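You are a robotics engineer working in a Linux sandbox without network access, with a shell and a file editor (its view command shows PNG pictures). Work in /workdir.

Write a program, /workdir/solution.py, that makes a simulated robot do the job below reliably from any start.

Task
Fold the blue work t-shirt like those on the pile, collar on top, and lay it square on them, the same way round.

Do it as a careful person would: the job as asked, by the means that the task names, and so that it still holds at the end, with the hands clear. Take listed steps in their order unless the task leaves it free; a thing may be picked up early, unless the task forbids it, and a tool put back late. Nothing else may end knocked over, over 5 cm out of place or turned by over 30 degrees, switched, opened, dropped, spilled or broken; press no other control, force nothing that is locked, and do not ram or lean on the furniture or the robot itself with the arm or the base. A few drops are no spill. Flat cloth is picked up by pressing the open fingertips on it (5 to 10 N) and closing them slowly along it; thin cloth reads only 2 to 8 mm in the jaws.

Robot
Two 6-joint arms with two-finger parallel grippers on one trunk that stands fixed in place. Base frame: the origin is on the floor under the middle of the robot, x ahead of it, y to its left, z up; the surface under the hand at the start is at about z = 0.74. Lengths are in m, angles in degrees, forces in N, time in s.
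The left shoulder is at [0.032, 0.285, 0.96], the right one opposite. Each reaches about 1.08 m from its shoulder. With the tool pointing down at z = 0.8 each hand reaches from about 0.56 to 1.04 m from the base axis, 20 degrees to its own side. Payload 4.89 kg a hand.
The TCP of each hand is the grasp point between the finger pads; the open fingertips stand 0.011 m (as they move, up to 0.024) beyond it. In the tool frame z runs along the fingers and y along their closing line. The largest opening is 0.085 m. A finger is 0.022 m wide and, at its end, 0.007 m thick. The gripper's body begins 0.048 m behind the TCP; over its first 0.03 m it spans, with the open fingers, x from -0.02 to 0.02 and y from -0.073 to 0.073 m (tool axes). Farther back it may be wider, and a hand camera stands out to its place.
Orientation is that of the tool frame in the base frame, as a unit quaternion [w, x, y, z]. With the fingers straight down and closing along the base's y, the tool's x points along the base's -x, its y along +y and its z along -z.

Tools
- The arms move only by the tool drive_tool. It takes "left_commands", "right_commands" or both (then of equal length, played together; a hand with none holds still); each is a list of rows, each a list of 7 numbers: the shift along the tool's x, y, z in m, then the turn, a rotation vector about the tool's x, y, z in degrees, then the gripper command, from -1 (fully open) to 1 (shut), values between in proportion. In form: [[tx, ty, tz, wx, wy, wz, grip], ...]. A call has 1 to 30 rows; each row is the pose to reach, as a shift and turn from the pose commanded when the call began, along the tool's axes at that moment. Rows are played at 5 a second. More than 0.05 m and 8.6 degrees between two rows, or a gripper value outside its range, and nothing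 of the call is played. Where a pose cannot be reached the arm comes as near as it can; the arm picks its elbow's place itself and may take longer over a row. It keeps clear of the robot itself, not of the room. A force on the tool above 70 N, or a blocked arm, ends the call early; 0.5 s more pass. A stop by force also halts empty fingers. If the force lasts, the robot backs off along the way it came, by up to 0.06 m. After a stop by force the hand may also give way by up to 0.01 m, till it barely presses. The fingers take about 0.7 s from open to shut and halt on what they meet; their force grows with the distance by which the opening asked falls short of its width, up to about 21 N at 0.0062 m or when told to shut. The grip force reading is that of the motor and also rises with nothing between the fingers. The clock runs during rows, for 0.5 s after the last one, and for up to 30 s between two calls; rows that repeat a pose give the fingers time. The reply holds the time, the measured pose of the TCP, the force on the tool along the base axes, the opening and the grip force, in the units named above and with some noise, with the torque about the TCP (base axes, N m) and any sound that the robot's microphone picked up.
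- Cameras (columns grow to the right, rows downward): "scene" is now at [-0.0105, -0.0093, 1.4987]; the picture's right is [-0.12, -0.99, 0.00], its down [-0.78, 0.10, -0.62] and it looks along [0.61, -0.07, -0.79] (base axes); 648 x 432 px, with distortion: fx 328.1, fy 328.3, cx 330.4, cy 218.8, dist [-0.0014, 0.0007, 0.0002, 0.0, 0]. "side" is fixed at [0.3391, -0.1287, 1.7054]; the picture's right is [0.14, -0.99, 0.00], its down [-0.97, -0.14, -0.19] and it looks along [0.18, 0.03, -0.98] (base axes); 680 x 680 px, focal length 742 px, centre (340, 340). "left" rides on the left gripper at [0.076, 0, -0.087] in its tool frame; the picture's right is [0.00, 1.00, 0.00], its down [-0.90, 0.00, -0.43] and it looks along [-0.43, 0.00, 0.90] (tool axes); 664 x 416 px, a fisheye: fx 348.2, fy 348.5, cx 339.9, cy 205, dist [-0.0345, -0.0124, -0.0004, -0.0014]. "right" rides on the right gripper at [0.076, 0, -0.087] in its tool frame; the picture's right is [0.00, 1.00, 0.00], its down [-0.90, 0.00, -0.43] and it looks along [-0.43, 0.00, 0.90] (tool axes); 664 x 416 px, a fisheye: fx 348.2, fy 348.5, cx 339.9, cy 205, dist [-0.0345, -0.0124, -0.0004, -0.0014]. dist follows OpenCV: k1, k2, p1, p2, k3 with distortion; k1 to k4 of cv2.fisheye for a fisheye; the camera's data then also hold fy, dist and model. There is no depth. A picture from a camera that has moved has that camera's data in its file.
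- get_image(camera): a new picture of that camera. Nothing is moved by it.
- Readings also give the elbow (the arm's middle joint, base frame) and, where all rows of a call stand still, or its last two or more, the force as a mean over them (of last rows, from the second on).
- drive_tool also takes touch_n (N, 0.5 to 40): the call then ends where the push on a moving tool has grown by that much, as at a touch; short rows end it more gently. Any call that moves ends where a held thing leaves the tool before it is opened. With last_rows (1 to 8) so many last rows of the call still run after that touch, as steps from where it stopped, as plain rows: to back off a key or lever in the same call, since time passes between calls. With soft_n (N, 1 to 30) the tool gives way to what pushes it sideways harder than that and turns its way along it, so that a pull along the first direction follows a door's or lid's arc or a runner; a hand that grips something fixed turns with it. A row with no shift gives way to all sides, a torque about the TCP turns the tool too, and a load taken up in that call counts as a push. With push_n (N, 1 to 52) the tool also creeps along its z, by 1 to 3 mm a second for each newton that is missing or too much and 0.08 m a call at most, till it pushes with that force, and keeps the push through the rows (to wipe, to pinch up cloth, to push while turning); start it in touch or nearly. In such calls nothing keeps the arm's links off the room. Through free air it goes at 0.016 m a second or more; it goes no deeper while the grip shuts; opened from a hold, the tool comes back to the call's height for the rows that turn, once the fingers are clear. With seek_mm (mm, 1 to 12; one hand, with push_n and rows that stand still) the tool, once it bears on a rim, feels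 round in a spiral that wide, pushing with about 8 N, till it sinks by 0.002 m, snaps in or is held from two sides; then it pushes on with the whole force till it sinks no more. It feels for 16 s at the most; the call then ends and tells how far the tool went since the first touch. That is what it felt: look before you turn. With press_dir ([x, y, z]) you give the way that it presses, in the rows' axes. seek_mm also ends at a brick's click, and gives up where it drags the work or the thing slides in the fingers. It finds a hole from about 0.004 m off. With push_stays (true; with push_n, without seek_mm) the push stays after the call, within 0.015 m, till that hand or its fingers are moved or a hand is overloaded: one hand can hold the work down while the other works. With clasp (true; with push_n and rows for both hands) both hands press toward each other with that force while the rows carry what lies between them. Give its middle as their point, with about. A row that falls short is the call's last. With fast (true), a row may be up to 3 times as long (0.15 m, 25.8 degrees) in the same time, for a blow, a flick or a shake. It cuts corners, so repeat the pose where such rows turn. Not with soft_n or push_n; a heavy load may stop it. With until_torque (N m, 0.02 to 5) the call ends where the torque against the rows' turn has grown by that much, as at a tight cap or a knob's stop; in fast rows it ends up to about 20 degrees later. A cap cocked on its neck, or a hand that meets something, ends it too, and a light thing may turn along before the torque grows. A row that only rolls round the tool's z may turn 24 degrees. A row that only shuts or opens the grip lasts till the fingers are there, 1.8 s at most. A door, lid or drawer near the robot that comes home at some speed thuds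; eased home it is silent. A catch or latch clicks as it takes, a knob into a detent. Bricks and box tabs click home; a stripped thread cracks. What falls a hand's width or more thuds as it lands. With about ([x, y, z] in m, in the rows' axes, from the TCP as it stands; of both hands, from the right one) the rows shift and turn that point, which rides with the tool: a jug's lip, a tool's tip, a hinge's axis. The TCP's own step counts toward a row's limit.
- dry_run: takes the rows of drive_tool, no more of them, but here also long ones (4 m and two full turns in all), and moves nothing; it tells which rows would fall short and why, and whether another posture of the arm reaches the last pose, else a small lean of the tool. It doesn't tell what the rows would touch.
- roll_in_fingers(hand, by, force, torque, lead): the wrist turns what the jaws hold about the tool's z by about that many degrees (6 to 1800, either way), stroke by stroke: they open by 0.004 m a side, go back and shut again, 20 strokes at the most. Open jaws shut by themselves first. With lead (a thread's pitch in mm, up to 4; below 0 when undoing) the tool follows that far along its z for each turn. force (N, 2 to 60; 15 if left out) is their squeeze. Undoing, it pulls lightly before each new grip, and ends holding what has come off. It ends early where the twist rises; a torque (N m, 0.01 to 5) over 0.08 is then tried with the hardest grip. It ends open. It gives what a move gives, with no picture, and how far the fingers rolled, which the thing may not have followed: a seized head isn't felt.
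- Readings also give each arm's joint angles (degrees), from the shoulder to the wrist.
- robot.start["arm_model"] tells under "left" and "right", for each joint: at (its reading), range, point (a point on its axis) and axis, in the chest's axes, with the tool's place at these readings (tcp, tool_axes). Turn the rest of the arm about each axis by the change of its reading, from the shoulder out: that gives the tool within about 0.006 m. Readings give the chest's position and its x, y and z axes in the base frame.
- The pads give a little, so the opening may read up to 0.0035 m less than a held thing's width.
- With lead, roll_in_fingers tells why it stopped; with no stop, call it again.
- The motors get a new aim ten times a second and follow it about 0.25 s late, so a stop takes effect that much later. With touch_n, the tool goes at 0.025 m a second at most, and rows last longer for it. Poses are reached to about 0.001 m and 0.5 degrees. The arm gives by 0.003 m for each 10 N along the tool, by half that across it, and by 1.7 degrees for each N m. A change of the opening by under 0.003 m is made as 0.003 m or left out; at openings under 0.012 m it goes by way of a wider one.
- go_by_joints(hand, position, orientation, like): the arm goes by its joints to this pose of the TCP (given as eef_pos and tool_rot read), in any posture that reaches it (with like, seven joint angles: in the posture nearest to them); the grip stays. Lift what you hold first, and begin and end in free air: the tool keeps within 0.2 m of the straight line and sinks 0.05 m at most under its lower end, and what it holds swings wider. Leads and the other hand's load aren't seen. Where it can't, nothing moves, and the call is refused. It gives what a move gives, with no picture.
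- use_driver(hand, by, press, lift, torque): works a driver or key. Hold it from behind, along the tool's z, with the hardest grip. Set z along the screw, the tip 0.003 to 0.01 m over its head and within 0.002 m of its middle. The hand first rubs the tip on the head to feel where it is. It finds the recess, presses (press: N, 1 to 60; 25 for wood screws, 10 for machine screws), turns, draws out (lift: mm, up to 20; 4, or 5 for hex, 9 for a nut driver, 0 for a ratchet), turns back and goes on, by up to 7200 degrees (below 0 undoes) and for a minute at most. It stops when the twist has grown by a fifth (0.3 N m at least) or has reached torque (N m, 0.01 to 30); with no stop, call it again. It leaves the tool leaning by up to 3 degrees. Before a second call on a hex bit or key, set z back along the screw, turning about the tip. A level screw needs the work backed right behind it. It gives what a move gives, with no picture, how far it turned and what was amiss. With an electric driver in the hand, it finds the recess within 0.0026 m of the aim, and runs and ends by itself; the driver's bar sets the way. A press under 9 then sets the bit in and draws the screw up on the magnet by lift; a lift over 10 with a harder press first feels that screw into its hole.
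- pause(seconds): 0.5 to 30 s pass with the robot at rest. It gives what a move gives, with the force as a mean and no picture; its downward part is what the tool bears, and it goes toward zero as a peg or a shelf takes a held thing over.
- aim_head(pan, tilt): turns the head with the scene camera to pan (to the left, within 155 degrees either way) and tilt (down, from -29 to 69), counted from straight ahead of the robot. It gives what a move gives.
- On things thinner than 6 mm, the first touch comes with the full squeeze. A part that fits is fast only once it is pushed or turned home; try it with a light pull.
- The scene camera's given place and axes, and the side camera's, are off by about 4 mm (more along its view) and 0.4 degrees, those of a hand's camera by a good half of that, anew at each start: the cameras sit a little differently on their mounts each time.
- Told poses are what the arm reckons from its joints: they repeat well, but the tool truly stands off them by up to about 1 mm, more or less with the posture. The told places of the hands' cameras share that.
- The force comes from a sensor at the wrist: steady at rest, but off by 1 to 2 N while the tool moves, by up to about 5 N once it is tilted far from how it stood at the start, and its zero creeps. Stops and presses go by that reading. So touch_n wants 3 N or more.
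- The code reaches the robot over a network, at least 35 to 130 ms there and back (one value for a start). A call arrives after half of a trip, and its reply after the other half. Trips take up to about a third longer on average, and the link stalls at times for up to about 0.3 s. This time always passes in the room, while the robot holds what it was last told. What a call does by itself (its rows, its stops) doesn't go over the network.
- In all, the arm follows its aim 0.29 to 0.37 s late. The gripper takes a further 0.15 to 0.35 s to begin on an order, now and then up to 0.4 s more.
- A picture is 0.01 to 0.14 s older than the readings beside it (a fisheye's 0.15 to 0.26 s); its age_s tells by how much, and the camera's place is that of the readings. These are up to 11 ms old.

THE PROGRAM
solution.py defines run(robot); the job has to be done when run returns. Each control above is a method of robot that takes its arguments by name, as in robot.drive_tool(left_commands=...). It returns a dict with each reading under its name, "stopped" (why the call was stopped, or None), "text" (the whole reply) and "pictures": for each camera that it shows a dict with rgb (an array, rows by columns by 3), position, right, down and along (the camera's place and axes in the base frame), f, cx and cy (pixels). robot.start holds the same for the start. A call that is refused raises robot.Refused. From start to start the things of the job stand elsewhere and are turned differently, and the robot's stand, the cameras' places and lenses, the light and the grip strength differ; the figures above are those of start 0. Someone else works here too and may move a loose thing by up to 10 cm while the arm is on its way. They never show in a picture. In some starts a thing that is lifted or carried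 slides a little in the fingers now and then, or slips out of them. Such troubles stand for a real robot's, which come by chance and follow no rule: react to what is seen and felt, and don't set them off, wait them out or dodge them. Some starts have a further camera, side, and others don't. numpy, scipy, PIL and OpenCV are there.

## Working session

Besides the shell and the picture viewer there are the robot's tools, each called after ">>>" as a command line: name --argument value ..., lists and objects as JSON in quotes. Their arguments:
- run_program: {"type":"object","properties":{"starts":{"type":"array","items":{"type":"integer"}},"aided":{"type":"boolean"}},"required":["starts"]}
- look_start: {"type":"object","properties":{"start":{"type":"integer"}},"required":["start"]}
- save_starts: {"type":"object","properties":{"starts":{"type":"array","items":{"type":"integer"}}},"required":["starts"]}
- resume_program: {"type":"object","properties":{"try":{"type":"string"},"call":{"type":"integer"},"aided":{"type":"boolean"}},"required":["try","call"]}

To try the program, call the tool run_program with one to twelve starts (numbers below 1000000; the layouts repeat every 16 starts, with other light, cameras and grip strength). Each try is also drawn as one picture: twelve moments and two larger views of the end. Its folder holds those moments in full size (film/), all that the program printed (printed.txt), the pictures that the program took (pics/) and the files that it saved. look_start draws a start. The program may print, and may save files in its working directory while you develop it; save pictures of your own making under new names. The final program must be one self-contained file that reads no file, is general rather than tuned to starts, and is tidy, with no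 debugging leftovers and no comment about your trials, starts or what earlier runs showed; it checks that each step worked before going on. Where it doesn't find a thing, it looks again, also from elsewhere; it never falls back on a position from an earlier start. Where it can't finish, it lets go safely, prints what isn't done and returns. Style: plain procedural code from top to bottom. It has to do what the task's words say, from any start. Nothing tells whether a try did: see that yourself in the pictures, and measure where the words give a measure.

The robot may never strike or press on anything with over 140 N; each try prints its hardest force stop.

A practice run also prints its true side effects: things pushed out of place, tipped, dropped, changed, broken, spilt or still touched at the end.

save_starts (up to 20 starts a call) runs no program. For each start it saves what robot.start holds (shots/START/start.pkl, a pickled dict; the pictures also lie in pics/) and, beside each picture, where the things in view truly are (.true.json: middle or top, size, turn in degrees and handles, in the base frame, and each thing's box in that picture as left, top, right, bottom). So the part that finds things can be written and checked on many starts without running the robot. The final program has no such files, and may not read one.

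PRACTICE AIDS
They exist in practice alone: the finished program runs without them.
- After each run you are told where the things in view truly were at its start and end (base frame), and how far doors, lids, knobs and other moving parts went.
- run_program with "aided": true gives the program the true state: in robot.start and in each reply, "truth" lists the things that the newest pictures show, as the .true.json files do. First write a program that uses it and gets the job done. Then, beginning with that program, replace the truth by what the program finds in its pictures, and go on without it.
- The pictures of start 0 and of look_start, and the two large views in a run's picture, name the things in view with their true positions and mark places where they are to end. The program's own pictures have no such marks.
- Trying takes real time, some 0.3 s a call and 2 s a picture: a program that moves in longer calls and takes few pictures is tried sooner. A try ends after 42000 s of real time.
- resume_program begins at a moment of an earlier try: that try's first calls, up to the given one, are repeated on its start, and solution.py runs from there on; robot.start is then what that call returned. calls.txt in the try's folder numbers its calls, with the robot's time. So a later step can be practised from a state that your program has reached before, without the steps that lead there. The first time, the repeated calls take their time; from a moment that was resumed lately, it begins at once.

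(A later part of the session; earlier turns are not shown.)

View /workdir/v/m0.png

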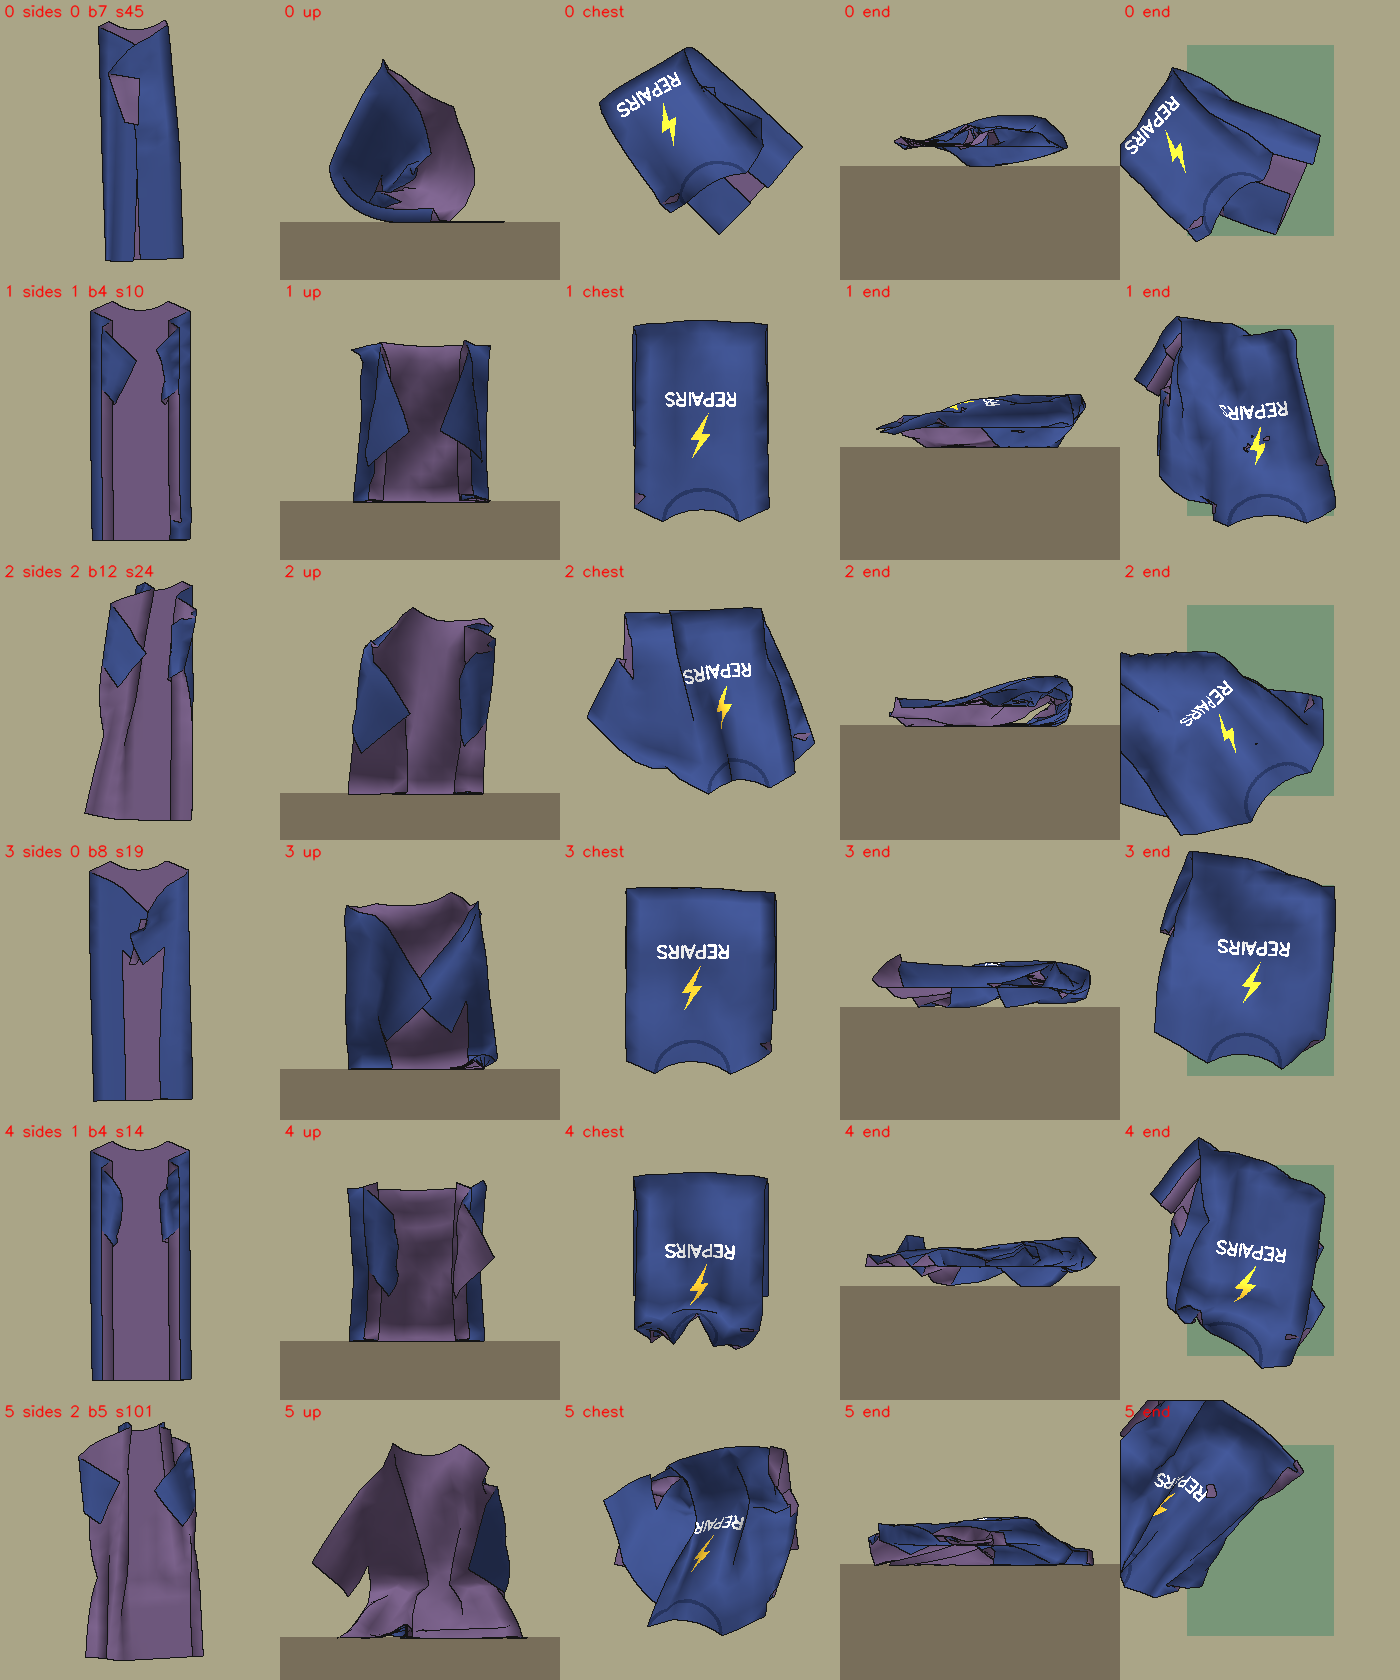

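```bash
cd /workdir; ls; ls dev sim; wc -l dev/*.py sim/*.py; cat build.py
```

```text
allmock.sh
build.py
cal.py
cam.py
dev
geo.py
geo2.py
geo3.py
geo4.py
geo5.py
holds.py
laid.py
mock.py
mont.py
old
pics
runs
shots
sim
solution.py
start0
t1.py
t10.py
t2.py
t3.py
t4.py
t5.py
t6.py
t7.py
t8.py
t9.py
v
dev:
core.py
e1.py
e2.py
e3.py
e4.py
e5.py
e6.py
e7.py
e8.py
e9.py
fold.py
grip.py
lib.py
shape.py
spread.py
survey.py

sim:
bot.py
c1.py
c2.py
cloth.py
e1.py
e2.py
ex.py
jit.py
r1.py
r2.py
rig.py
   388 dev/core.py
     9 dev/e1.py
    17 dev/e2.py
    19 dev/e3.py
    32 dev/e4.py
    33 dev/e5.py
    68 dev/e6.py
   204 dev/e7.py
    45 dev/e8.py
    37 dev/e9.py
   219 dev/fold.py
   141 dev/grip.py
   357 dev/lib.py
   111 dev/shape.py
   194 dev/spread.py
    80 dev/survey.py
   165 sim/bot.py
    16 sim/c1.py
    21 sim/c2.py
   332 sim/cloth.py
    17 sim/e1.py
    23 sim/e2.py
    27 sim/ex.py
   163 sim/jit.py
     8 sim/r1.py
    14 sim/r2.py
    43 sim/rig.py
  2783 total
import sys,ast,builtins,symtable
src=''.join(open('dev/'+f+'.py').read() for f in sys.argv[1:])
open('solution.py','w').write(src)
top=symtable.symtable(src,'solution.py','exec')
known={s.get_name() for s in top.get_symbols() if s.is_assigned() or s.is_imported() or s.is_namespace()}|set(dir(builtins))
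used=set()
def walk(t):
    for s in t.get_symbols():
        if s.is_global() and s.is_referenced():
            used.add(s.get_name())
            if s.get_name() not in known: print('UNDEFINED',s.get_name(),'in',t.get_name())
    for c in t.get_children(): walk(c)
walk(top)
print('unused:',sorted(n for n in known-set(dir(builtins))-used-{'run'}))
```

```bash
cd /workdir; cat dev/core.py dev/shape.py
```

```text
import time, pickle  #dbg
from itertools import product

import numpy as np
import cv2
from scipy import ndimage
from scipy.spatial.transform import Rotation

HANDS = ("left", "right")
OTHER = {"left": "right", "right": "left"}
OUT = {"left": 1.0, "right": -1.0}
UP = np.array([0.0, 0.0, 1.0])
TABLE = 0.74
UPPER, FORE, OFFSET, WRIST, TOOL = 0.425, 0.392, 0.127, 0.1, 0.242
FOOT = {"left": np.array([0.06, 0.42, 0.96]), "right": np.array([0.06, -0.42, 0.96])}
CELL = 0.003
GRID = np.stack(np.meshgrid(np.arange(0.1, 1.6, CELL), np.arange(-1.4, 1.3, CELL), indexing="ij"), -1)
S = {}


class Trouble(Exception):
    pass


def note(*a):  #dbg
    with open("log.txt", "a") as f:  #dbg
        print(*[np.round(x, 3).tolist() if isinstance(x, (np.ndarray, float)) else x for x in a], file=f)  #dbg


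def save(name, im):  #dbg
    S["n"] = S.get("n", 0) + 1  #dbg
    cv2.imwrite(f"d{S['n']:03d}_{name}.png", im)  #dbg


# ---------------------------------------------------------------- geometry

def unit(v):
    v = np.asarray(v, float)
    return v / (np.linalg.norm(v) + 1e-12)


def heading(deg):
    return np.array([np.cos(np.radians(deg)), np.sin(np.radians(deg))])


def bearing(v):
    return float(np.degrees(np.arctan2(v[1], v[0])))


def wrap(deg, period=360.0):
    return (deg + period / 2) % period - period / 2


def leftward(v):
    return np.array([-v[1], v[0]])


def at(xy, z):
    return np.array([xy[0], xy[1], z])


def turned(axis, deg):
    return Rotation.from_rotvec(unit(axis) * np.radians(deg)).as_matrix()


def down(yaw=0.0, tilt=0.0):
    """Tool pointing down, jaws closing across the heading yaw, fingers tilted toward that heading."""
    return turned(UP, yaw) @ turned([0, -1, 0], tilt) @ np.diag([-1.0, 1.0, -1.0])


def posture(hand, p, R):
    """Joint places of an arm for a tool pose; span is the distance from shoulder to wrist."""
    wrist = np.asarray(p) - TOOL * R[:, 2]
    d = wrist - FOOT[hand]
    pan = np.arctan2(d[1], d[0]) + OUT[hand] * np.arcsin(OFFSET / max(np.hypot(d[0], d[1]), OFFSET))
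    ahead = np.array([np.cos(pan), np.sin(pan), 0.0])
    across = np.cross(UP, ahead)
    link = unit(np.cross(R[:, 2], across))
    cuff = wrist - WRIST * link
    r, h = (cuff - FOOT[hand]) @ ahead, cuff[2] - FOOT[hand][2]
    span = np.hypot(r, h)
    rise = np.arctan2(h, r) + np.arccos(np.clip((UPPER ** 2 + span ** 2 - FORE ** 2) / (2 * UPPER * span), -1, 1))
    roll = np.degrees(np.arctan2(-R[:, 0] @ np.cross(link, R[:, 2]), -R[:, 0] @ link))
    return {"span": span, "roll": roll, "wrist": wrist, "cuff": cuff, "inward": -OUT[hand] * across,
            "elbow": FOOT[hand] + UPPER * (np.cos(rise) * ahead + np.sin(rise) * UP)}


def reaches(hand, p, R, floor=TABLE, most=0.803):
    a = posture(hand, p, R)
    if not (0.175 <= a["span"] <= most and abs(a["roll"]) < 168):
        return False
    bench = S["bench"]
    for end, radius in [(end, r) for *ends, r in limbs(hand, p, R, 0.045)[4:10] for end in ends]:
        if (end[2] - radius < floor + 0.006 or end[0] + radius > bench.get("back", 9) - 0.02
                or end[1] - radius < bench.get("right", -9) or np.hypot(end[0], end[1]) - radius < 0.08):
            return False
    return True


def leaned(hand, p, R, limit=90, floor=TABLE, wish=0):
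    """R leaned away from the arm's foot just as far as it takes to reach p; None where p is out of reach."""
    axis = np.cross(at(np.asarray(p) - FOOT[hand], 0), UP)
    for angle in sorted(range(-30, limit + 1, 2), key=lambda a: abs(a - wish)):
        if reaches(hand, p, turned(axis, angle) @ R, floor):
            return turned(axis, angle) @ R
    return None


def fingertip(width):
    """How far the fingertips stand beyond the TCP at this opening."""
    return np.sqrt(0.0572 ** 2 - (width / 2 - 0.0049) ** 2) - 0.0326


def limbs(hand, p, R, width):
    """The arm as capsules (end, end, radius), the four of the fingers first."""
    a = posture(hand, p, R)
    side, foot, elbow, cuff = a["inward"], FOOT[hand], a["elbow"], a["cuff"]
    half, z = width / 2, R[:, 2]
    parts = []
    for y in (R[:, 1], -R[:, 1]):
        parts += [(p + y * (half + 0.004) + z * (fingertip(width) - 0.006), p + y * (half + 0.008) - z * 0.02, 0.015),
                  (p + y * (half + 0.015) - z * 0.03, p + y * (half / 2 + 0.03) - z * 0.08, 0.024)]
    return parts + [(p - z * 0.07, p - z * 0.1, 0.035), (p - z * 0.095, p - z * 0.095 + R[:, 0] * 0.08, 0.026),
                    (a["wrist"] - z * 0.02, p - z * 0.09, 0.052), (cuff, a["wrist"], 0.06),
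                    (cuff - side * OFFSET, cuff + side * 0.02, 0.058), (elbow, cuff - side * OFFSET, 0.058),
                    (elbow + side * 0.16, elbow, 0.075), (foot + side * 0.138, elbow + side * 0.131, 0.066),
                    (foot, foot + side * 0.17, 0.075), (foot - UP * 0.15, foot, 0.08)]


def beads(parts):
    """Capsules as rows of spheres: x, y, z, radius."""
    return np.array([[*(a + (b - a) * s), r] for a, b, r in parts
                     for s in np.linspace(0, 1, int(np.linalg.norm(b - a) / (0.6 * r)) + 2)])


def gap(a, b):
    return float((np.linalg.norm(a[:, None, :3] - b[None, :, :3], axis=-1) - a[:, None, 3] - b[None, :, 3]).min())


def clearance(poses, width=0.045):  #dbg
    return gap(*(beads(limbs(h, *poses[h][:2], width)) for h in HANDS))  #dbg


def best_pair(options, width):
    """Of each hand's options (cost, place, turn) the cheapest two that keep the arms apart, or None."""
    arms = {}
    for pair in sorted(product(*(range(len(options[h])) for h in HANDS)), key=lambda ks: sum(options[h][k][0] for h, k in zip(HANDS, ks))):
        for h, k in zip(HANDS, pair):
            if (h, k) not in arms:
                arms[h, k] = beads(limbs(h, *options[h][k][1:], width))
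        if gap(*(arms[key] for key in zip(HANDS, pair))) > 0.025:
            return {h: options[h][k][1:] for h, k in zip(HANDS, pair)}
    return None


# ---------------------------------------------------------------- motion

def pose(hand):
    w, x, y, z = S["now"][hand + "_tool_rot"]
    return np.array(S["now"][hand + "_eef_pos"], float), Rotation.from_quat([x, y, z, w]).as_matrix()


def yaw_of(R):
    return bearing(R[:, 1]) - 90


def opening(hand):
    return S["now"][hand + "_grip_width"]


def holds(hand):
    return S["jaw"][hand] == 0 and opening(hand) > 0.0012


def take(reply):
    if "left_eef_pos" in reply:
        S["now"] = reply
    return reply


def play(paths, **options):
    """Play rows of (position, rotation, opening) for one or both hands; returns why it stopped, if it did."""
    count = len(next(iter(paths.values())))
    for first in range(0, count, 30):
        commands = {}
        for hand, path in paths.items():
            p0, R0 = pose(hand)
            commands[hand + "_commands"], last = [], np.zeros(3)
            for p, R, S["jaw"][hand] in path[first:first + 30]:
                spin = Rotation.from_matrix(R0.T @ R).as_rotvec(degrees=True)
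                last = spin - 360 * unit(spin) * (np.linalg.norm(spin - last) > 180)
                commands[hand + "_commands"].append([float(v) for v in (*R0.T @ (p - p0), *last, np.clip(1 - 2 * S["jaw"][hand] / 0.085, -1, 1))])
        t0 = time.time()  #dbg
        r = take(S["robot"].drive_tool(**commands, **options))
        extra = [l for l in r["text"].split("\n") if l and not l.startswith(("left_", "right_", "time_s", "chest", "head", "left joints", "right joints", "truth"))]  #dbg
        if extra: note("   >>", " / ".join(extra)[:300])  #dbg
        note(f"t={r['time_s']:.1f} n={min(30, count - first)} real={time.time() - t0:.0f}", *[f"| {h[0]} {np.round(r[h+'_eef_pos'],3)} F{r[h+'_wrist_force']} w={r[h+'_grip_width']}" for h in HANDS])  #dbg
        if r["stopped"]:
            return r["stopped"]
        if any(np.linalg.norm(pose(h)[0] - paths[h][first:first + 30][-1][0]) > 0.015 for h in paths):
            return "fell short"
    return None


def rows(ways, step):
    """Rows from the present poses through waypoints (position, rotation[, opening]), the hands in step."""
    last = {h: pose(h) for h in ways}
    width = dict(S["jaw"])
    paths = {h: [] for h in ways}
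    for k in range(len(next(iter(ways.values())))):
        legs, count = {}, 1
        for h, way in ways.items():
            (p0, R0), (p, R) = last[h], way[k][:2]
            width[h] = way[k][2] if len(way[k]) > 2 else width[h]
            spin = Rotation.from_matrix(R0.T @ R).as_rotvec()
            rolls = [posture(h, p0 + (p - p0) * s, R0 @ Rotation.from_rotvec(spin * s).as_matrix())["roll"] for s in (0, 0.5, 1)]
            if abs(rolls[1] - (rolls[0] + rolls[2]) / 2) > 130:
                spin -= 2 * np.pi * unit(spin)
            count = max(count, int(np.ceil(max(np.linalg.norm(p - p0) / step, np.degrees(np.linalg.norm(spin)) / max(7.8, 170 * step)))))
            legs[h], last[h] = (p0, R0, p, spin), (p, R)
        for h, (p0, R0, p, spin) in legs.items():
            paths[h] += [(p0 + (p - p0) * s, R0 @ Rotation.from_rotvec(spin * s).as_matrix(), width[h])
                         for s in np.arange(1, count + 1) / count]
    return paths


def move(ways, step=0.045, rest=0, **options):
    """Go through the waypoints in rows of this length and wait there for some rows; returns why it stopped, if it did."""
    paths = {h: path + path[-1:] * rest for h, path in rows(ways, step).items()}
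    why = play(paths, **options, **({"fast": True} if step > 0.046 else {}))
    if why in ("fell short",) or (why and "left the tool" in why):
        why = play(rows({h: way[-1:] for h, way in ways.items()}, min(step, 0.045)), **options)
    return why


def spot(hand, p, yaw=0.0, wish=0):
    """A pose at p with the tool as upright as the arm's reach allows, drawn in where p is too far."""
    p = np.asarray(p, float)
    for _ in range(60):
        R = leaned(hand, p, down(yaw), wish=wish)
        if R is not None:
            return p, R
        p = p + 0.01 * unit(FOOT[hand] + [0.45, 0, 0] - p)
    raise Trouble("a place is out of reach")


def carrying(tips, yaws, floor=TABLE):
    """Poses that bring both shut hands' fingertips to these points, leaned no more than reach and room ask for, or None."""
    options = {}
    for h in HANDS:
        inward = np.cross(tips[OTHER[h]] - tips[h], UP)
        turns = [leaned(h, tips[h] + 0.015 * UP, turned(inward, tilt) @ down(yaws[h]), 80 - tilt, floor) for tilt in (0, 15, 30, 45)]
        options[h] = [(R[2, 2], tips[h] - R[:, 2] * fingertip(0.0), R) for R in turns if R is not None]
    return best_pair(options, 0.01)


def carry(stations, step=0.045, rest=0):
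    """Take both hands through a list of poses; returns whether they got there and still hold the cloth."""
    if any(poses is None for poses in stations):
        raise Trouble("a place is out of reach")
    return not move({h: [poses[h] for poses in stations] for h in HANDS}, step, rest) and all(holds(h) for h in HANDS)


def set_jaws(hands, width):
    return play({h: [(*pose(h), width)] for h in hands})


# ---------------------------------------------------------------- pictures

def project(pic, points):
    d = (points - np.asarray(pic["position"])).astype(np.float32)
    x, y, z = (d @ np.asarray(pic[k], np.float32) for k in ("right", "down", "along"))
    k = pic.get("dist")
    if pic.get("model") == "fisheye":
        r = np.hypot(x, y) + 1e-9
        t = np.arctan2(r, z)
        s = t * np.polyval([k[3], k[2], k[1], k[0], 1], t * t) / r
        u, v, ok = x * s, y * s, t < 0.98
    else:
        u, v = x / np.maximum(z, 0.02), y / np.maximum(z, 0.02)
        r2 = u * u + v * v
        ok = (z > 0.02) & (r2 < 4)
        if k is not None:
            s = np.polyval([k[4], k[1], k[0], 1], r2)
            u, v = u * s + 2 * k[2] * u * v + k[3] * (r2 + 2 * u * u), v * s + k[2] * (r2 + 2 * v * v) + 2 * k[3] * u * v
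    u, v = u * pic["f"] + pic["cx"], v * pic.get("fy", pic["f"]) + pic["cy"]
    height, width = pic["rgb"].shape[:2]
    return u, v, ok & (u >= 1) & (v >= 1) & (u <= width - 2) & (v <= height - 2)


def rays(pic, u, v):
    x, y = (u - pic["cx"]) / pic["f"], (v - pic["cy"]) / pic.get("fy", pic["f"])
    z = np.ones_like(x)
    if pic.get("model") == "fisheye":
        k, t = pic["dist"], np.linspace(0, 1.4, 200)
        r = np.hypot(x, y) + 1e-9
        t = np.interp(r, t * np.polyval([k[3], k[2], k[1], k[0], 1], t * t), t)
        x, y, z = x / r * np.sin(t), y / r * np.sin(t), np.cos(t)
    d = np.stack([x, y, z], -1) @ np.array([pic["right"], pic["down"], pic["along"]])
    return d / np.linalg.norm(d, axis=-1, keepdims=True)


def behind_arms(pic, camera):
    """The pixels that show the robot's own arms."""
    height, width = pic["rgb"].shape[:2]
    d = rays(pic, *np.meshgrid(np.arange(1.5, width, 4), np.arange(1.5, height, 4))).astype(np.float32)
    hit = np.zeros(d.shape[:2], bool)
    for hand in HANDS:
        parts = limbs(hand, *pose(hand), opening(hand))
        for bead in beads(parts[:5] if hand == camera else parts):
            c = (bead[:3] - pic["position"]).astype(np.float32)
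            hit |= d @ c > np.sqrt(max(c @ c - bead[3] ** 2, 0))
    return cv2.resize(hit.astype(np.uint8), (width, height), interpolation=cv2.INTER_NEAREST) > 0


def picture(camera, reply=None):
    """A picture with its blue cloth, the yellow and white of the print on it, and the arms marked."""
    reply = reply or take(S["robot"].get_image(camera=camera))
    for t in reply.get("truth", []):  #dbg
        if t["name"].startswith("blue"): S["truth"] = t; note("   truth", camera, t.get("own_corners"), t.get("neck"), t.get("lies_open"), t.get("top_z"))  #dbg
    S["piletruth"] = [(t["centre"], t["yaw"] + 90) for t in reply.get("truth", []) if t["name"].startswith("folded")]  #dbg
    pic = dict(reply["pictures"][camera])
    tone = np.log(cv2.GaussianBlur(pic["rgb"].astype(np.float32), (0, 0), 0.9) + 4)
    blue, green = tone[..., 2] - tone[..., 1], tone[..., 1] - tone[..., 0]
    cloth = ((blue - 0.6 * green > 0.08) & (blue > 0.11)).astype(np.uint8)
    pic["arms"] = behind_arms(pic, camera).astype(np.uint8)
    pic["cloth"] = ndimage.binary_fill_holes(cv2.morphologyEx(cloth, cv2.MORPH_OPEN, np.ones((3, 3), np.uint8))).astype(np.uint8)
    if camera != "side": S["pk"] = S.get("pk", 0) + 1; pickle.dump({"now": {k: v for k, v in S["now"].items() if k not in ("pictures", "truth", "text")}, "camera": camera, "pile": S["pile"], "bench": S["bench"], "truth": S.get("truth"), "pos": pic["position"]}, open(f"p{S['pk']:03d}_{camera}.pkl", "wb")); note("   pic", S["pk"], camera)  #dbg
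    pic["tone"] = np.stack([tone[..., 1], green, blue], -1)
    return pic


def head_picture(point):
    d = np.asarray(point, float) - S["eye"]
    tilt = np.clip(np.degrees(np.arctan2(-d[2], np.hypot(d[0], d[1]))), -25, 68)
    if np.hypot(bearing(d) - S["gaze"][0], tilt - S["gaze"][1]) > 4:
        S["gaze"] = (bearing(d), float(tilt))
        take(S["robot"].aim_head(pan=S["gaze"][0], tilt=S["gaze"][1]))
    return picture("scene")


def level(xy, z):
    return np.concatenate([xy, np.full(xy.shape[:-1] + (1,), z)], -1)


def lookup(pic, points):
    """For a sheet of points in the room: where the picture shows cloth, where it shows anything, and the tones."""
    u, v, ok = project(pic, points)
    u, v = u.astype(np.float32), v.astype(np.float32)
    seen = ok & (cv2.remap(pic["arms"] * 255, u, v, cv2.INTER_LINEAR) == 0)
    cloth = seen & (cv2.remap(pic["cloth"] * 255, u, v, cv2.INTER_LINEAR) > 127)
    return cloth, seen, cv2.remap(pic["tone"], u, v, cv2.INTER_LINEAR)


def blobs(mask, least):
    """The filled patches of a mask with at least so many cells, largest first."""
    labels, count = ndimage.label(ndimage.binary_fill_holes(mask))
    sizes = np.bincount(labels.ravel(), minlength=count + 1)
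    return [labels == k for k in np.argsort(-sizes) if k and sizes[k] >= least]


def grown(mask, cells):
    return cv2.dilate(mask.astype(np.uint8), cv2.getStructuringElement(cv2.MORPH_ELLIPSE, (2 * cells + 1,) * 2)) > 0


def cell_of(xy):
    return tuple(np.clip(np.round((np.asarray(xy)[:2] - GRID[0, 0]) / CELL).astype(int), 0, np.array(GRID.shape[:2]) - 1))


def begin(robot):
    S.clear()
    S.update(robot=robot, now=robot.start, gaze=(999.0, 999.0), bench={}, pile=None)
    S["jaw"] = {h: opening(h) if opening(h) > 0.015 else 0.0 for h in HANDS}
    S["eye"] = np.array([-0.03, 0.0, 1.48])


def topview(name, pic, marks=(), lines=(), z=TABLE + 0.004, other=None):  #dbg
    im, best = np.zeros(GRID.shape[:2] + (3,), "u1"), np.full(GRID.shape[:2], 99.0)  #dbg
    for q in [pic] + [other] * (other is not None):  #dbg
        u, v, ok = project(q, level(GRID, z))  #dbg
        u[~ok] = -9  #dbg
        cost = np.linalg.norm(level(GRID, z) - q["position"], axis=-1) + 100 * ~ok + 5 * cv2.remap(q["arms"], u.astype("f4"), v.astype("f4"), cv2.INTER_NEAREST)  #dbg
        im[cost < best] = cv2.remap(q["rgb"][..., ::-1].copy(), u.astype("f4"), v.astype("f4"), cv2.INTER_LINEAR)[cost < best]  #dbg
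        best = np.minimum(best, cost)  #dbg
    for m in marks: cv2.circle(im, tuple(int(x) for x in cell_of(m)[::-1]), 3, (0, 0, 255), 1)  #dbg
    for l in lines: cv2.polylines(im, [np.array([cell_of(m)[::-1] for m in l], np.int32)], True, (0, 255, 255), 1)  #dbg
    save(name, im[:400, 130:830][::-1, ::-1])  #dbg


# ---------------------------------------------------------------- the shirt's shape

# Half of the flat shirt's outline from the middle of the neck to the middle of the hem: across, down from the top.
PATTERN = np.array([(0, 0.024), (0.025, 0.022), (0.05, 0.014), (0.075, 0), (0.21, 0.06), (0.345, 0.19), (0.27, 0.29),
                    (0.22, 0.235), (0.22, 0.64), (0, 0.64)])
HALF_BODY, LENGTH = PATTERN[-2]
FOLDED_WIDTH, FOLDED_LENGTH, PILE_TOP = 0.286, 0.372, TABLE + 0.04


def along_line(corners, gap):
    """Evenly spaced points on a chain of straight lines."""
    run = np.concatenate([[0], np.cumsum(np.linalg.norm(np.diff(corners, axis=0), axis=1))])
    s = np.linspace(0, run[-1], int(run[-1] / gap) + 1)
    return np.stack([np.interp(s, run, corners[:, k]) for k in (0, 1)], -1)


def both_halves(points):  #dbg
    return np.concatenate([points[::-1] * [-1, 1], points])  #dbg


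def placed(points, fit):
    """Pattern points on the bench for a fit (x, y of the top's middle, bearing toward the hem)."""
    points, toward = np.asarray(points, float), heading(fit[2])
    return np.asarray(fit[:2]) + points[..., :1] * leftward(toward) + points[..., 1:] * toward


def outline(shirt):
    contour = max(cv2.findContours(shirt.astype(np.uint8), cv2.RETR_EXTERNAL, cv2.CHAIN_APPROX_NONE)[0], key=len)[:, 0]
    points = ndimage.gaussian_filter1d(GRID[contour[:, 1], contour[:, 0]], 1.0, axis=0, mode="wrap")
    return along_line(np.concatenate([points, points[:1]]), 0.004)[:-1]


def bends(edge, reach=5):
    """The angle by which the outline turns at each point, positive at outer corners."""
    before, after = edge - np.roll(edge, reach, 0), np.roll(edge, -reach, 0) - edge
    return np.degrees(np.arctan2(before[:, 0] * after[:, 1] - before[:, 1] * after[:, 0], (before * after).sum(1)))


def find_collars(shirt, seen):
    """Hollows of the outline between two corners that look like the neck: (score, fit), the likeliest first."""
    edge = outline(shirt)
    bend = bends(edge)
    clear = ~grown(~seen, 2)
    corners = np.flatnonzero((bend > 15) & (bend >= ndimage.maximum_filter1d(bend, 7, mode="wrap")))
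    found = []
    for i in corners:
        for j in corners:
            arc = edge[np.arange(i, i + (j - i) % len(edge) + 1) % len(edge)]
            chord = np.linalg.norm(edge[j] - edge[i])
            if not 0.12 < chord < 0.18 or len(arc) * 0.004 > 1.3 * chord or not all(clear[cell_of(p)] for p in arc[3:-3]):
                continue
            middle, across = (edge[i] + edge[j]) / 2, unit(edge[j] - edge[i])
            u, v = (arc - middle) @ across * 2 / chord, (arc - middle) @ leftward(across)
            shape = np.stack([1 - u * u, u * (1 - u * u), np.ones_like(u)], -1)
            terms = np.linalg.lstsq(shape, v, rcond=None)[0]
            rough = np.std(v - shape @ terms) + 0.1 * abs(terms[1])
            if 0.008 < terms[0] < 0.04:
                score = min(terms[0], 0.022) / (rough + 0.001) * min(1, bend[i] / 35, bend[j] / 35) * np.exp(-((chord - 0.15) / 0.03) ** 2)
                found.append((score, np.array([*middle, bearing(leftward(across))])))
    return sorted(found, key=lambda f: -f[0])


def top_edge(across):
    return float(np.interp(abs(across), *PATTERN[:6].T))


def print_on(cloth, seen, tone):
    """The cells of the light print within a patch of cloth."""
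    inner = ~grown(~cloth, 3) & seen
    return inner & (tone[..., 0] > np.median(tone[..., 0][cloth]) + 0.55)


def edge_scan(pic, starts, way, z=TABLE + 0.004, reach=0.2):
    """Where lines from these points along way leave the cloth; lines that the picture does not settle are dropped."""
    steps = np.arange(0, reach + 0.03, 0.001)
    cloth, seen, _ = lookup(pic, level(starts[:, None] + steps[:, None] * way, z))
    bare = ndimage.minimum_filter1d(seen, 11, axis=1, origin=-5) & ndimage.minimum_filter1d(~cloth, 31, axis=1, origin=-15)
    ends = bare.argmax(1)
    good = bare.any(1) & (ends > 3) & cloth[np.arange(len(starts)), ends - 2]
    return (starts + steps[ends, None] * way)[good]


def edge_line(points, way):
    """A straight line through most of these points, running along way: (point, direction)."""
    if len(points) < 4:
        raise Trouble("an edge of the cloth is not in sight")
    s, d = points @ way, points @ leftward(way)
    i, j = np.triu_indices(len(s), len(s) // 3)
    slope = np.median((d[j] - d[i]) / (s[j] - s[i]))
    return way * s.mean() + leftward(way) * np.median(d - slope * (s - s.mean())), unit(way + slope * leftward(way))


def side_line(pic, fit, side, start, end):
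    """The shirt's outer edge on one side between two lengths down from its top."""
    toward = heading(fit[2])
    return edge_line(edge_scan(pic, placed(between([0.08 * side, start], [0.08 * side, end]), fit), side * leftward(toward), reach=0.22), toward)


def hem_line(pic, fit, start, end):
    toward = heading(fit[2])
    return edge_line(edge_scan(pic, placed(between([start, LENGTH - 0.1], [end, LENGTH - 0.1], 20), fit), toward), leftward(toward))


def crossing(first, second):
    return first[0] + first[1] * np.linalg.solve(np.column_stack([first[1], -second[1]]), second[0] - first[0])[0]


def between(a, b, count=12):
    return np.linspace(a, b, count)
```

```bash
cd /workdir; cat dev/survey.py dev/grip.py
```

```text
# ---------------------------------------------------------------- the bench and what is on it

def bench_edges(pic, seed):
    """Note the first straight colour edges in each direction from a point on the bench."""
    cloth, seen, tone = lookup(pic, level(GRID, TABLE))
    tone = cv2.GaussianBlur(tone * np.float32([1, 4, 2]), (0, 0), 1)
    tone[grown(cloth | ~seen, 7)] = np.nan
    i, j = cell_of(seed)
    for name, axis, way in (("front", 0, -1), ("back", 0, 1), ("right", 1, -1), ("left", 1, 1)):
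        band = tone[:, max(j - 100, 0):j + 100] if axis == 0 else tone[max(i - 50, 0):i + 130].transpose(1, 0, 2)
        jumps = np.linalg.norm(band[6:] - band[:-6], axis=-1)
        strong = np.nan_to_num(jumps) > 0.22
        valid = np.isfinite(jumps).sum(1)
        edge = (valid > 30) & (strong.sum(1) > 0.6 * valid)
        order = np.arange((i, j)[axis], len(jumps)) if way > 0 else np.arange((i, j)[axis] - 6, -1, -1)
        blind = np.cumsum(valid[order] <= 30) * CELL
        found = order[edge[order] & (blind < 0.03)]
        if len(found):
            value = GRID[0, 0, axis] + (found[0] + 3 + 2 * way) * CELL
            S["bench"][name] = (min if way > 0 else max)(value, S["bench"].get(name, value))


def box_of(points):
    """Middle, long axis, length and width of the smallest rectangle round some points."""
    middle, size, angle = cv2.minAreaRect(np.asarray(points, np.float32))
    return np.array(middle, float), heading(angle + (90 if size[0] < size[1] else 0)), max(size), min(size)


def pile_fit(patch, views):
    """The pile's middle and the bearing of its collar end, toward which the yellow of the print lies from the white."""
    middle, axis = box_of(GRID[patch])[:2]
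    _, seen, tone = max(views, key=lambda v: print_on(patch, *v[1:]).sum() if (v[1] & patch).sum() > 0.7 * patch.sum() else 0)
    light = print_on(patch, seen, tone)
    if light.sum() < 20:
        raise Trouble("the print on the pile is not in sight")
    blue = tone[..., 2][light]
    lead = -np.mean((blue - blue.mean()) * (GRID[light] @ axis))
    note("lead", lead, light.sum())  #dbg
    return np.array([*middle, bearing(axis * np.sign(lead))])


def park(hand):
    """A pose beside the work from which the arm hides little of the bench."""
    y = 0.62 if hand == "left" else -0.4
    return (*spot(hand, [0.42, y, 1.05]), 0.045)


def survey():
    """Find the bench's edges, the pile and the loose shirt; returns the place of the shirt."""
    pics = [picture(c, S["robot"].start) for c in ("scene", "left", "right") if c in S["robot"].start["pictures"]]
    scenes = pics[:1]
    ways = {"left": [park("left")], "right": [(*spot("right", [0.5, -0.3, 1.2]), 0.045)]}
    for attempt in range(6):
        move(ways)
        scenes += [head_picture([0.7, y, TABLE]) for y in (0.4, -0.35)]
        pics += scenes[-2:] + [picture("right")]
        views = [lookup(pic, level(GRID, TABLE + 0.02)) for pic in pics]
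        seen = np.any([v[1] for v in views], 0)
        cloth = seen & np.all([v[0] | ~v[1] for v in views], 0)
        found = blobs(cloth, 0.004 / CELL ** 2)
        whole = [b for b in found if (grown(b, 3) & ~seen).sum() < 60 and b.sum() * CELL ** 2 > 0.02]
        fill = [b.sum() * CELL ** 2 / np.prod(box_of(GRID[b])[2:]) for b in whole]
        note("survey", [(np.round(GRID[b].mean(0), 3).tolist(), round(b.sum() * CELL ** 2, 3)) for b in found], np.array(fill))  #dbg
        if len(whole) >= 2 and max(fill) > 0.85:
            S["pile"] = pile_fit(whole.pop(int(np.argmax(fill))), views)
            heap = GRID[whole[0]].mean(0)
            for pic in scenes:
                bench_edges(pic, heap)
            note("pile", S["pile"], "bench", {k: round(float(v), 3) for k, v in S["bench"].items()})  #dbg
            if {"front", "back", "left"} <= set(S["bench"]):
                return heap
        unseen = [grown(b, 3) & ~seen for b in found]
        unseen = [GRID[u].mean(0) for u in unseen if u.sum() >= 60]
        goal = unseen[0] if unseen else np.array([0.55, (-0.6, 0.0)[attempt % 2]])
        ways = {"right": [spot("right", at(goal + [0.05, 0], 1.15))], "left": [spot("left", [0.55, (0.3, 0.7)[attempt % 2], 1.1])]}
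        if attempt == 2:
            pics = []
    raise Trouble("the shirt, the pile and the bench were not all found")


# ---------------------------------------------------------------- taking hold of cloth

def left_end(pile):
    return placed([FOLDED_WIDTH / 2, 0], pile)[1] + FOLDED_LENGTH / 2 * abs(heading(pile[2])[1])


def work_y(span):
    """Where along the bench something so wide lies clear of the pile and best in reach of both hands."""
    return float(max(min(0.0, S["bench"]["left"] - 0.1 - span / 2), left_end(S["pile"]) + 0.04 + span / 2))


def on_pile(xy):
    """The places on the bench that the pile covers or hides from the head."""
    d, axis = xy - S["pile"][:2], heading(S["pile"][2])
    return (np.abs(d @ axis - 0.03) < FOLDED_LENGTH / 2 + 0.06) & (np.abs(d @ leftward(axis) + 0.02) < FOLDED_WIDTH / 2 + 0.05)


def on_bench(xy):
    bench = S["bench"]
    return (xy[..., 0] > bench["front"] - 0.1) & (xy[..., 0] < bench["back"] + 0.2) & (xy[..., 1] < bench["left"] + 0.05) & ~on_pile(xy)


def shirt_in(pic):
    """The shirt's patch on the bench (or None), the cells that the picture shows, and their tones."""
    cloth, seen, tone = lookup(pic, level(GRID, TABLE + 0.004))
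    free = on_bench(GRID)
    found = blobs(cloth & free, 0.004 / CELL ** 2)
    return (found[0] if found else None), seen & free, tone


def see_shirt(near):
    """The shirt on the bench as the head sees it."""
    for y in (near[1], near[1] + 0.4, near[1] - 0.4):
        pic = head_picture([near[0], y, TABLE])
        shirt, seen, tone = shirt_in(pic)
        if shirt is not None:
            S["dbgpic"] = pic  #dbg
            S["shirt"] = GRID[shirt].mean(0)
            return shirt, seen, tone
    raise Trouble("the shirt is not in sight")


def farthest(points, way, depth=0.012):
    along = points @ way
    return points[along > along.max() - depth].mean(0)


def touching(xy, R, width, up):
    """The TCP's place when the lowest point of the fingertips is so far above the bench at xy."""
    return at(xy, TABLE + up + 0.011 * abs(R[2, 0])) - R[:, 2] * fingertip(width)


def grasps(hand, xy, yaw, leeway):
    """The ways in which a hand can put both fingertips on the bench at xy, the jaws closing about across yaw."""
    pan, found = bearing(xy - FOOT[hand][:2]), []
    pan += np.clip(wrap(yaw_of(pose(hand)[1]) - pan), -25, 25)
    if xy[0] < S["bench"]["front"] + 0.005:
        return found
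    for turn in range(-leeway, leeway + 1, 15):
        for tilt in range(-20, 41, 10):
            R = down(pan + wrap(yaw + turn - pan, 180), tilt)
            if all(reaches(hand, touching(xy, R, 0.04, up), R) for up in (0, 0.12)):
                found.append((abs(turn) + 1.2 * abs(tilt), touching(xy, R, 0.04, 0.03), R))
    return found


def grasp_turns(targets, leeway):
    """Turns of the tools for the targets (point, inward) at which the arms keep apart, or None."""
    poses = best_pair({h: grasps(h, targets[h][0], bearing(targets[h][1]), leeway) if h in targets else [(0, *pose(h))] for h in HANDS}, 0.045)
    return poses and {h: (targets[h][0], poses[h][1]) for h in targets}


def hover(goals, up=0.12):
    """Bring open hands above their goals (place, turn), first rising clear of the cloth."""
    ways = {}
    for h, (xy, R) in goals.items():
        p0, R0 = pose(h)
        ways[h] = [(at(p0, max(p0[2], TABLE + 0.12)), R0, 0.045), (touching(xy, R, 0.045, up), R, 0.045)]
    return move(ways, step=0.08, rest=1)


def pinch(goals, width):
    """Press the open fingertips on the cloth and close them along the bench."""
    if move({h: [(touching(xy, R, width, up), R, width) for up in (0.04, 0.008, 0.002, -0.001)] for h, (xy, R) in goals.items()}):
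        return False
    if play({h: [(touching(xy, R, w, up), R, w) for w, up in ((0.6 * width, -0.001), (0.0, 0.0))] for h, (xy, R) in goals.items()}):
        set_jaws(goals, 0.0)
    return all(holds(h) for h in goals)


def close_look(hand, point, inward, corner):
    """Where the hand's camera finds an edge or a corner that was seen from afar: (place to pinch, inward) or None."""
    pic = picture(hand)
    if not corner:
        ends = edge_scan(pic, between(*(point + 0.04 * inward + s * leftward(inward) for s in (-0.012, 0.012)), 7), -inward, reach=0.09)
        return (np.median(ends, 0) + 0.014 * inward, inward) if len(ends) > 2 else None
    steps = np.arange(-0.07, 0.07, 0.0015)
    area = point + np.stack(np.meshgrid(steps, steps, indexing="ij"), -1)
    found = blobs(lookup(pic, level(area, TABLE + 0.004))[0] & (np.linalg.norm(area - point, axis=-1) < corner + 0.015), 150)
    if not found:
        return None
    points = area[found[0]]
    end = farthest(points, -inward, 0.004)
    inward = unit(points[np.linalg.norm(points - end, axis=1) < 0.035].mean(0) - end)
    return (end + 0.018 * inward, inward) if np.linalg.norm(end - point) < corner else None


def take_hold(targets, leeway=90, width=0.04):
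    """Pinch with each hand its target (point on the outline, inward, search radius for a corner or 0 for an edge)."""
    goals = grasp_turns(targets, leeway)
    if not goals:
        note("no grasp", targets)  #dbg
        return False
    let_go(targets)
    if hover(goals):
        return False
    found = {h: close_look(h, *target) for h, target in targets.items()}
    for h in targets: note("target", h, *targets[h], "->", *(found[h] or ()))  #dbg
    goals = all(found.values()) and grasp_turns(found, leeway)
    return bool(goals) and pinch(goals, width)


def let_go(hands):
    if any(S["jaw"][h] < 0.02 for h in hands):
        set_jaws(hands, 0.045)


def withdraw(hands):
    """Open, rise clear of the cloth and go aside."""
    let_go(hands)
    move({h: [(at(pose(h)[0], max(pose(h)[0][2], TABLE + 0.16)), pose(h)[1]), park(h)] for h in hands}, step=0.08)


def look_along(fit, stations, width):
    """The hands' pictures from above the shirt, so far down from its top, looking toward the collar."""
    let_go(stations)
    move({h: [(at(pose(h)[0], max(pose(h)[0][2], TABLE + 0.12)), pose(h)[1]),
              (*spot(h, at(placed(place, fit), TABLE + 0.27), fit[2] + 180), width)] for h, place in stations.items()}, step=0.08, rest=1)
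    return {h: picture(h) for h in stations}
```

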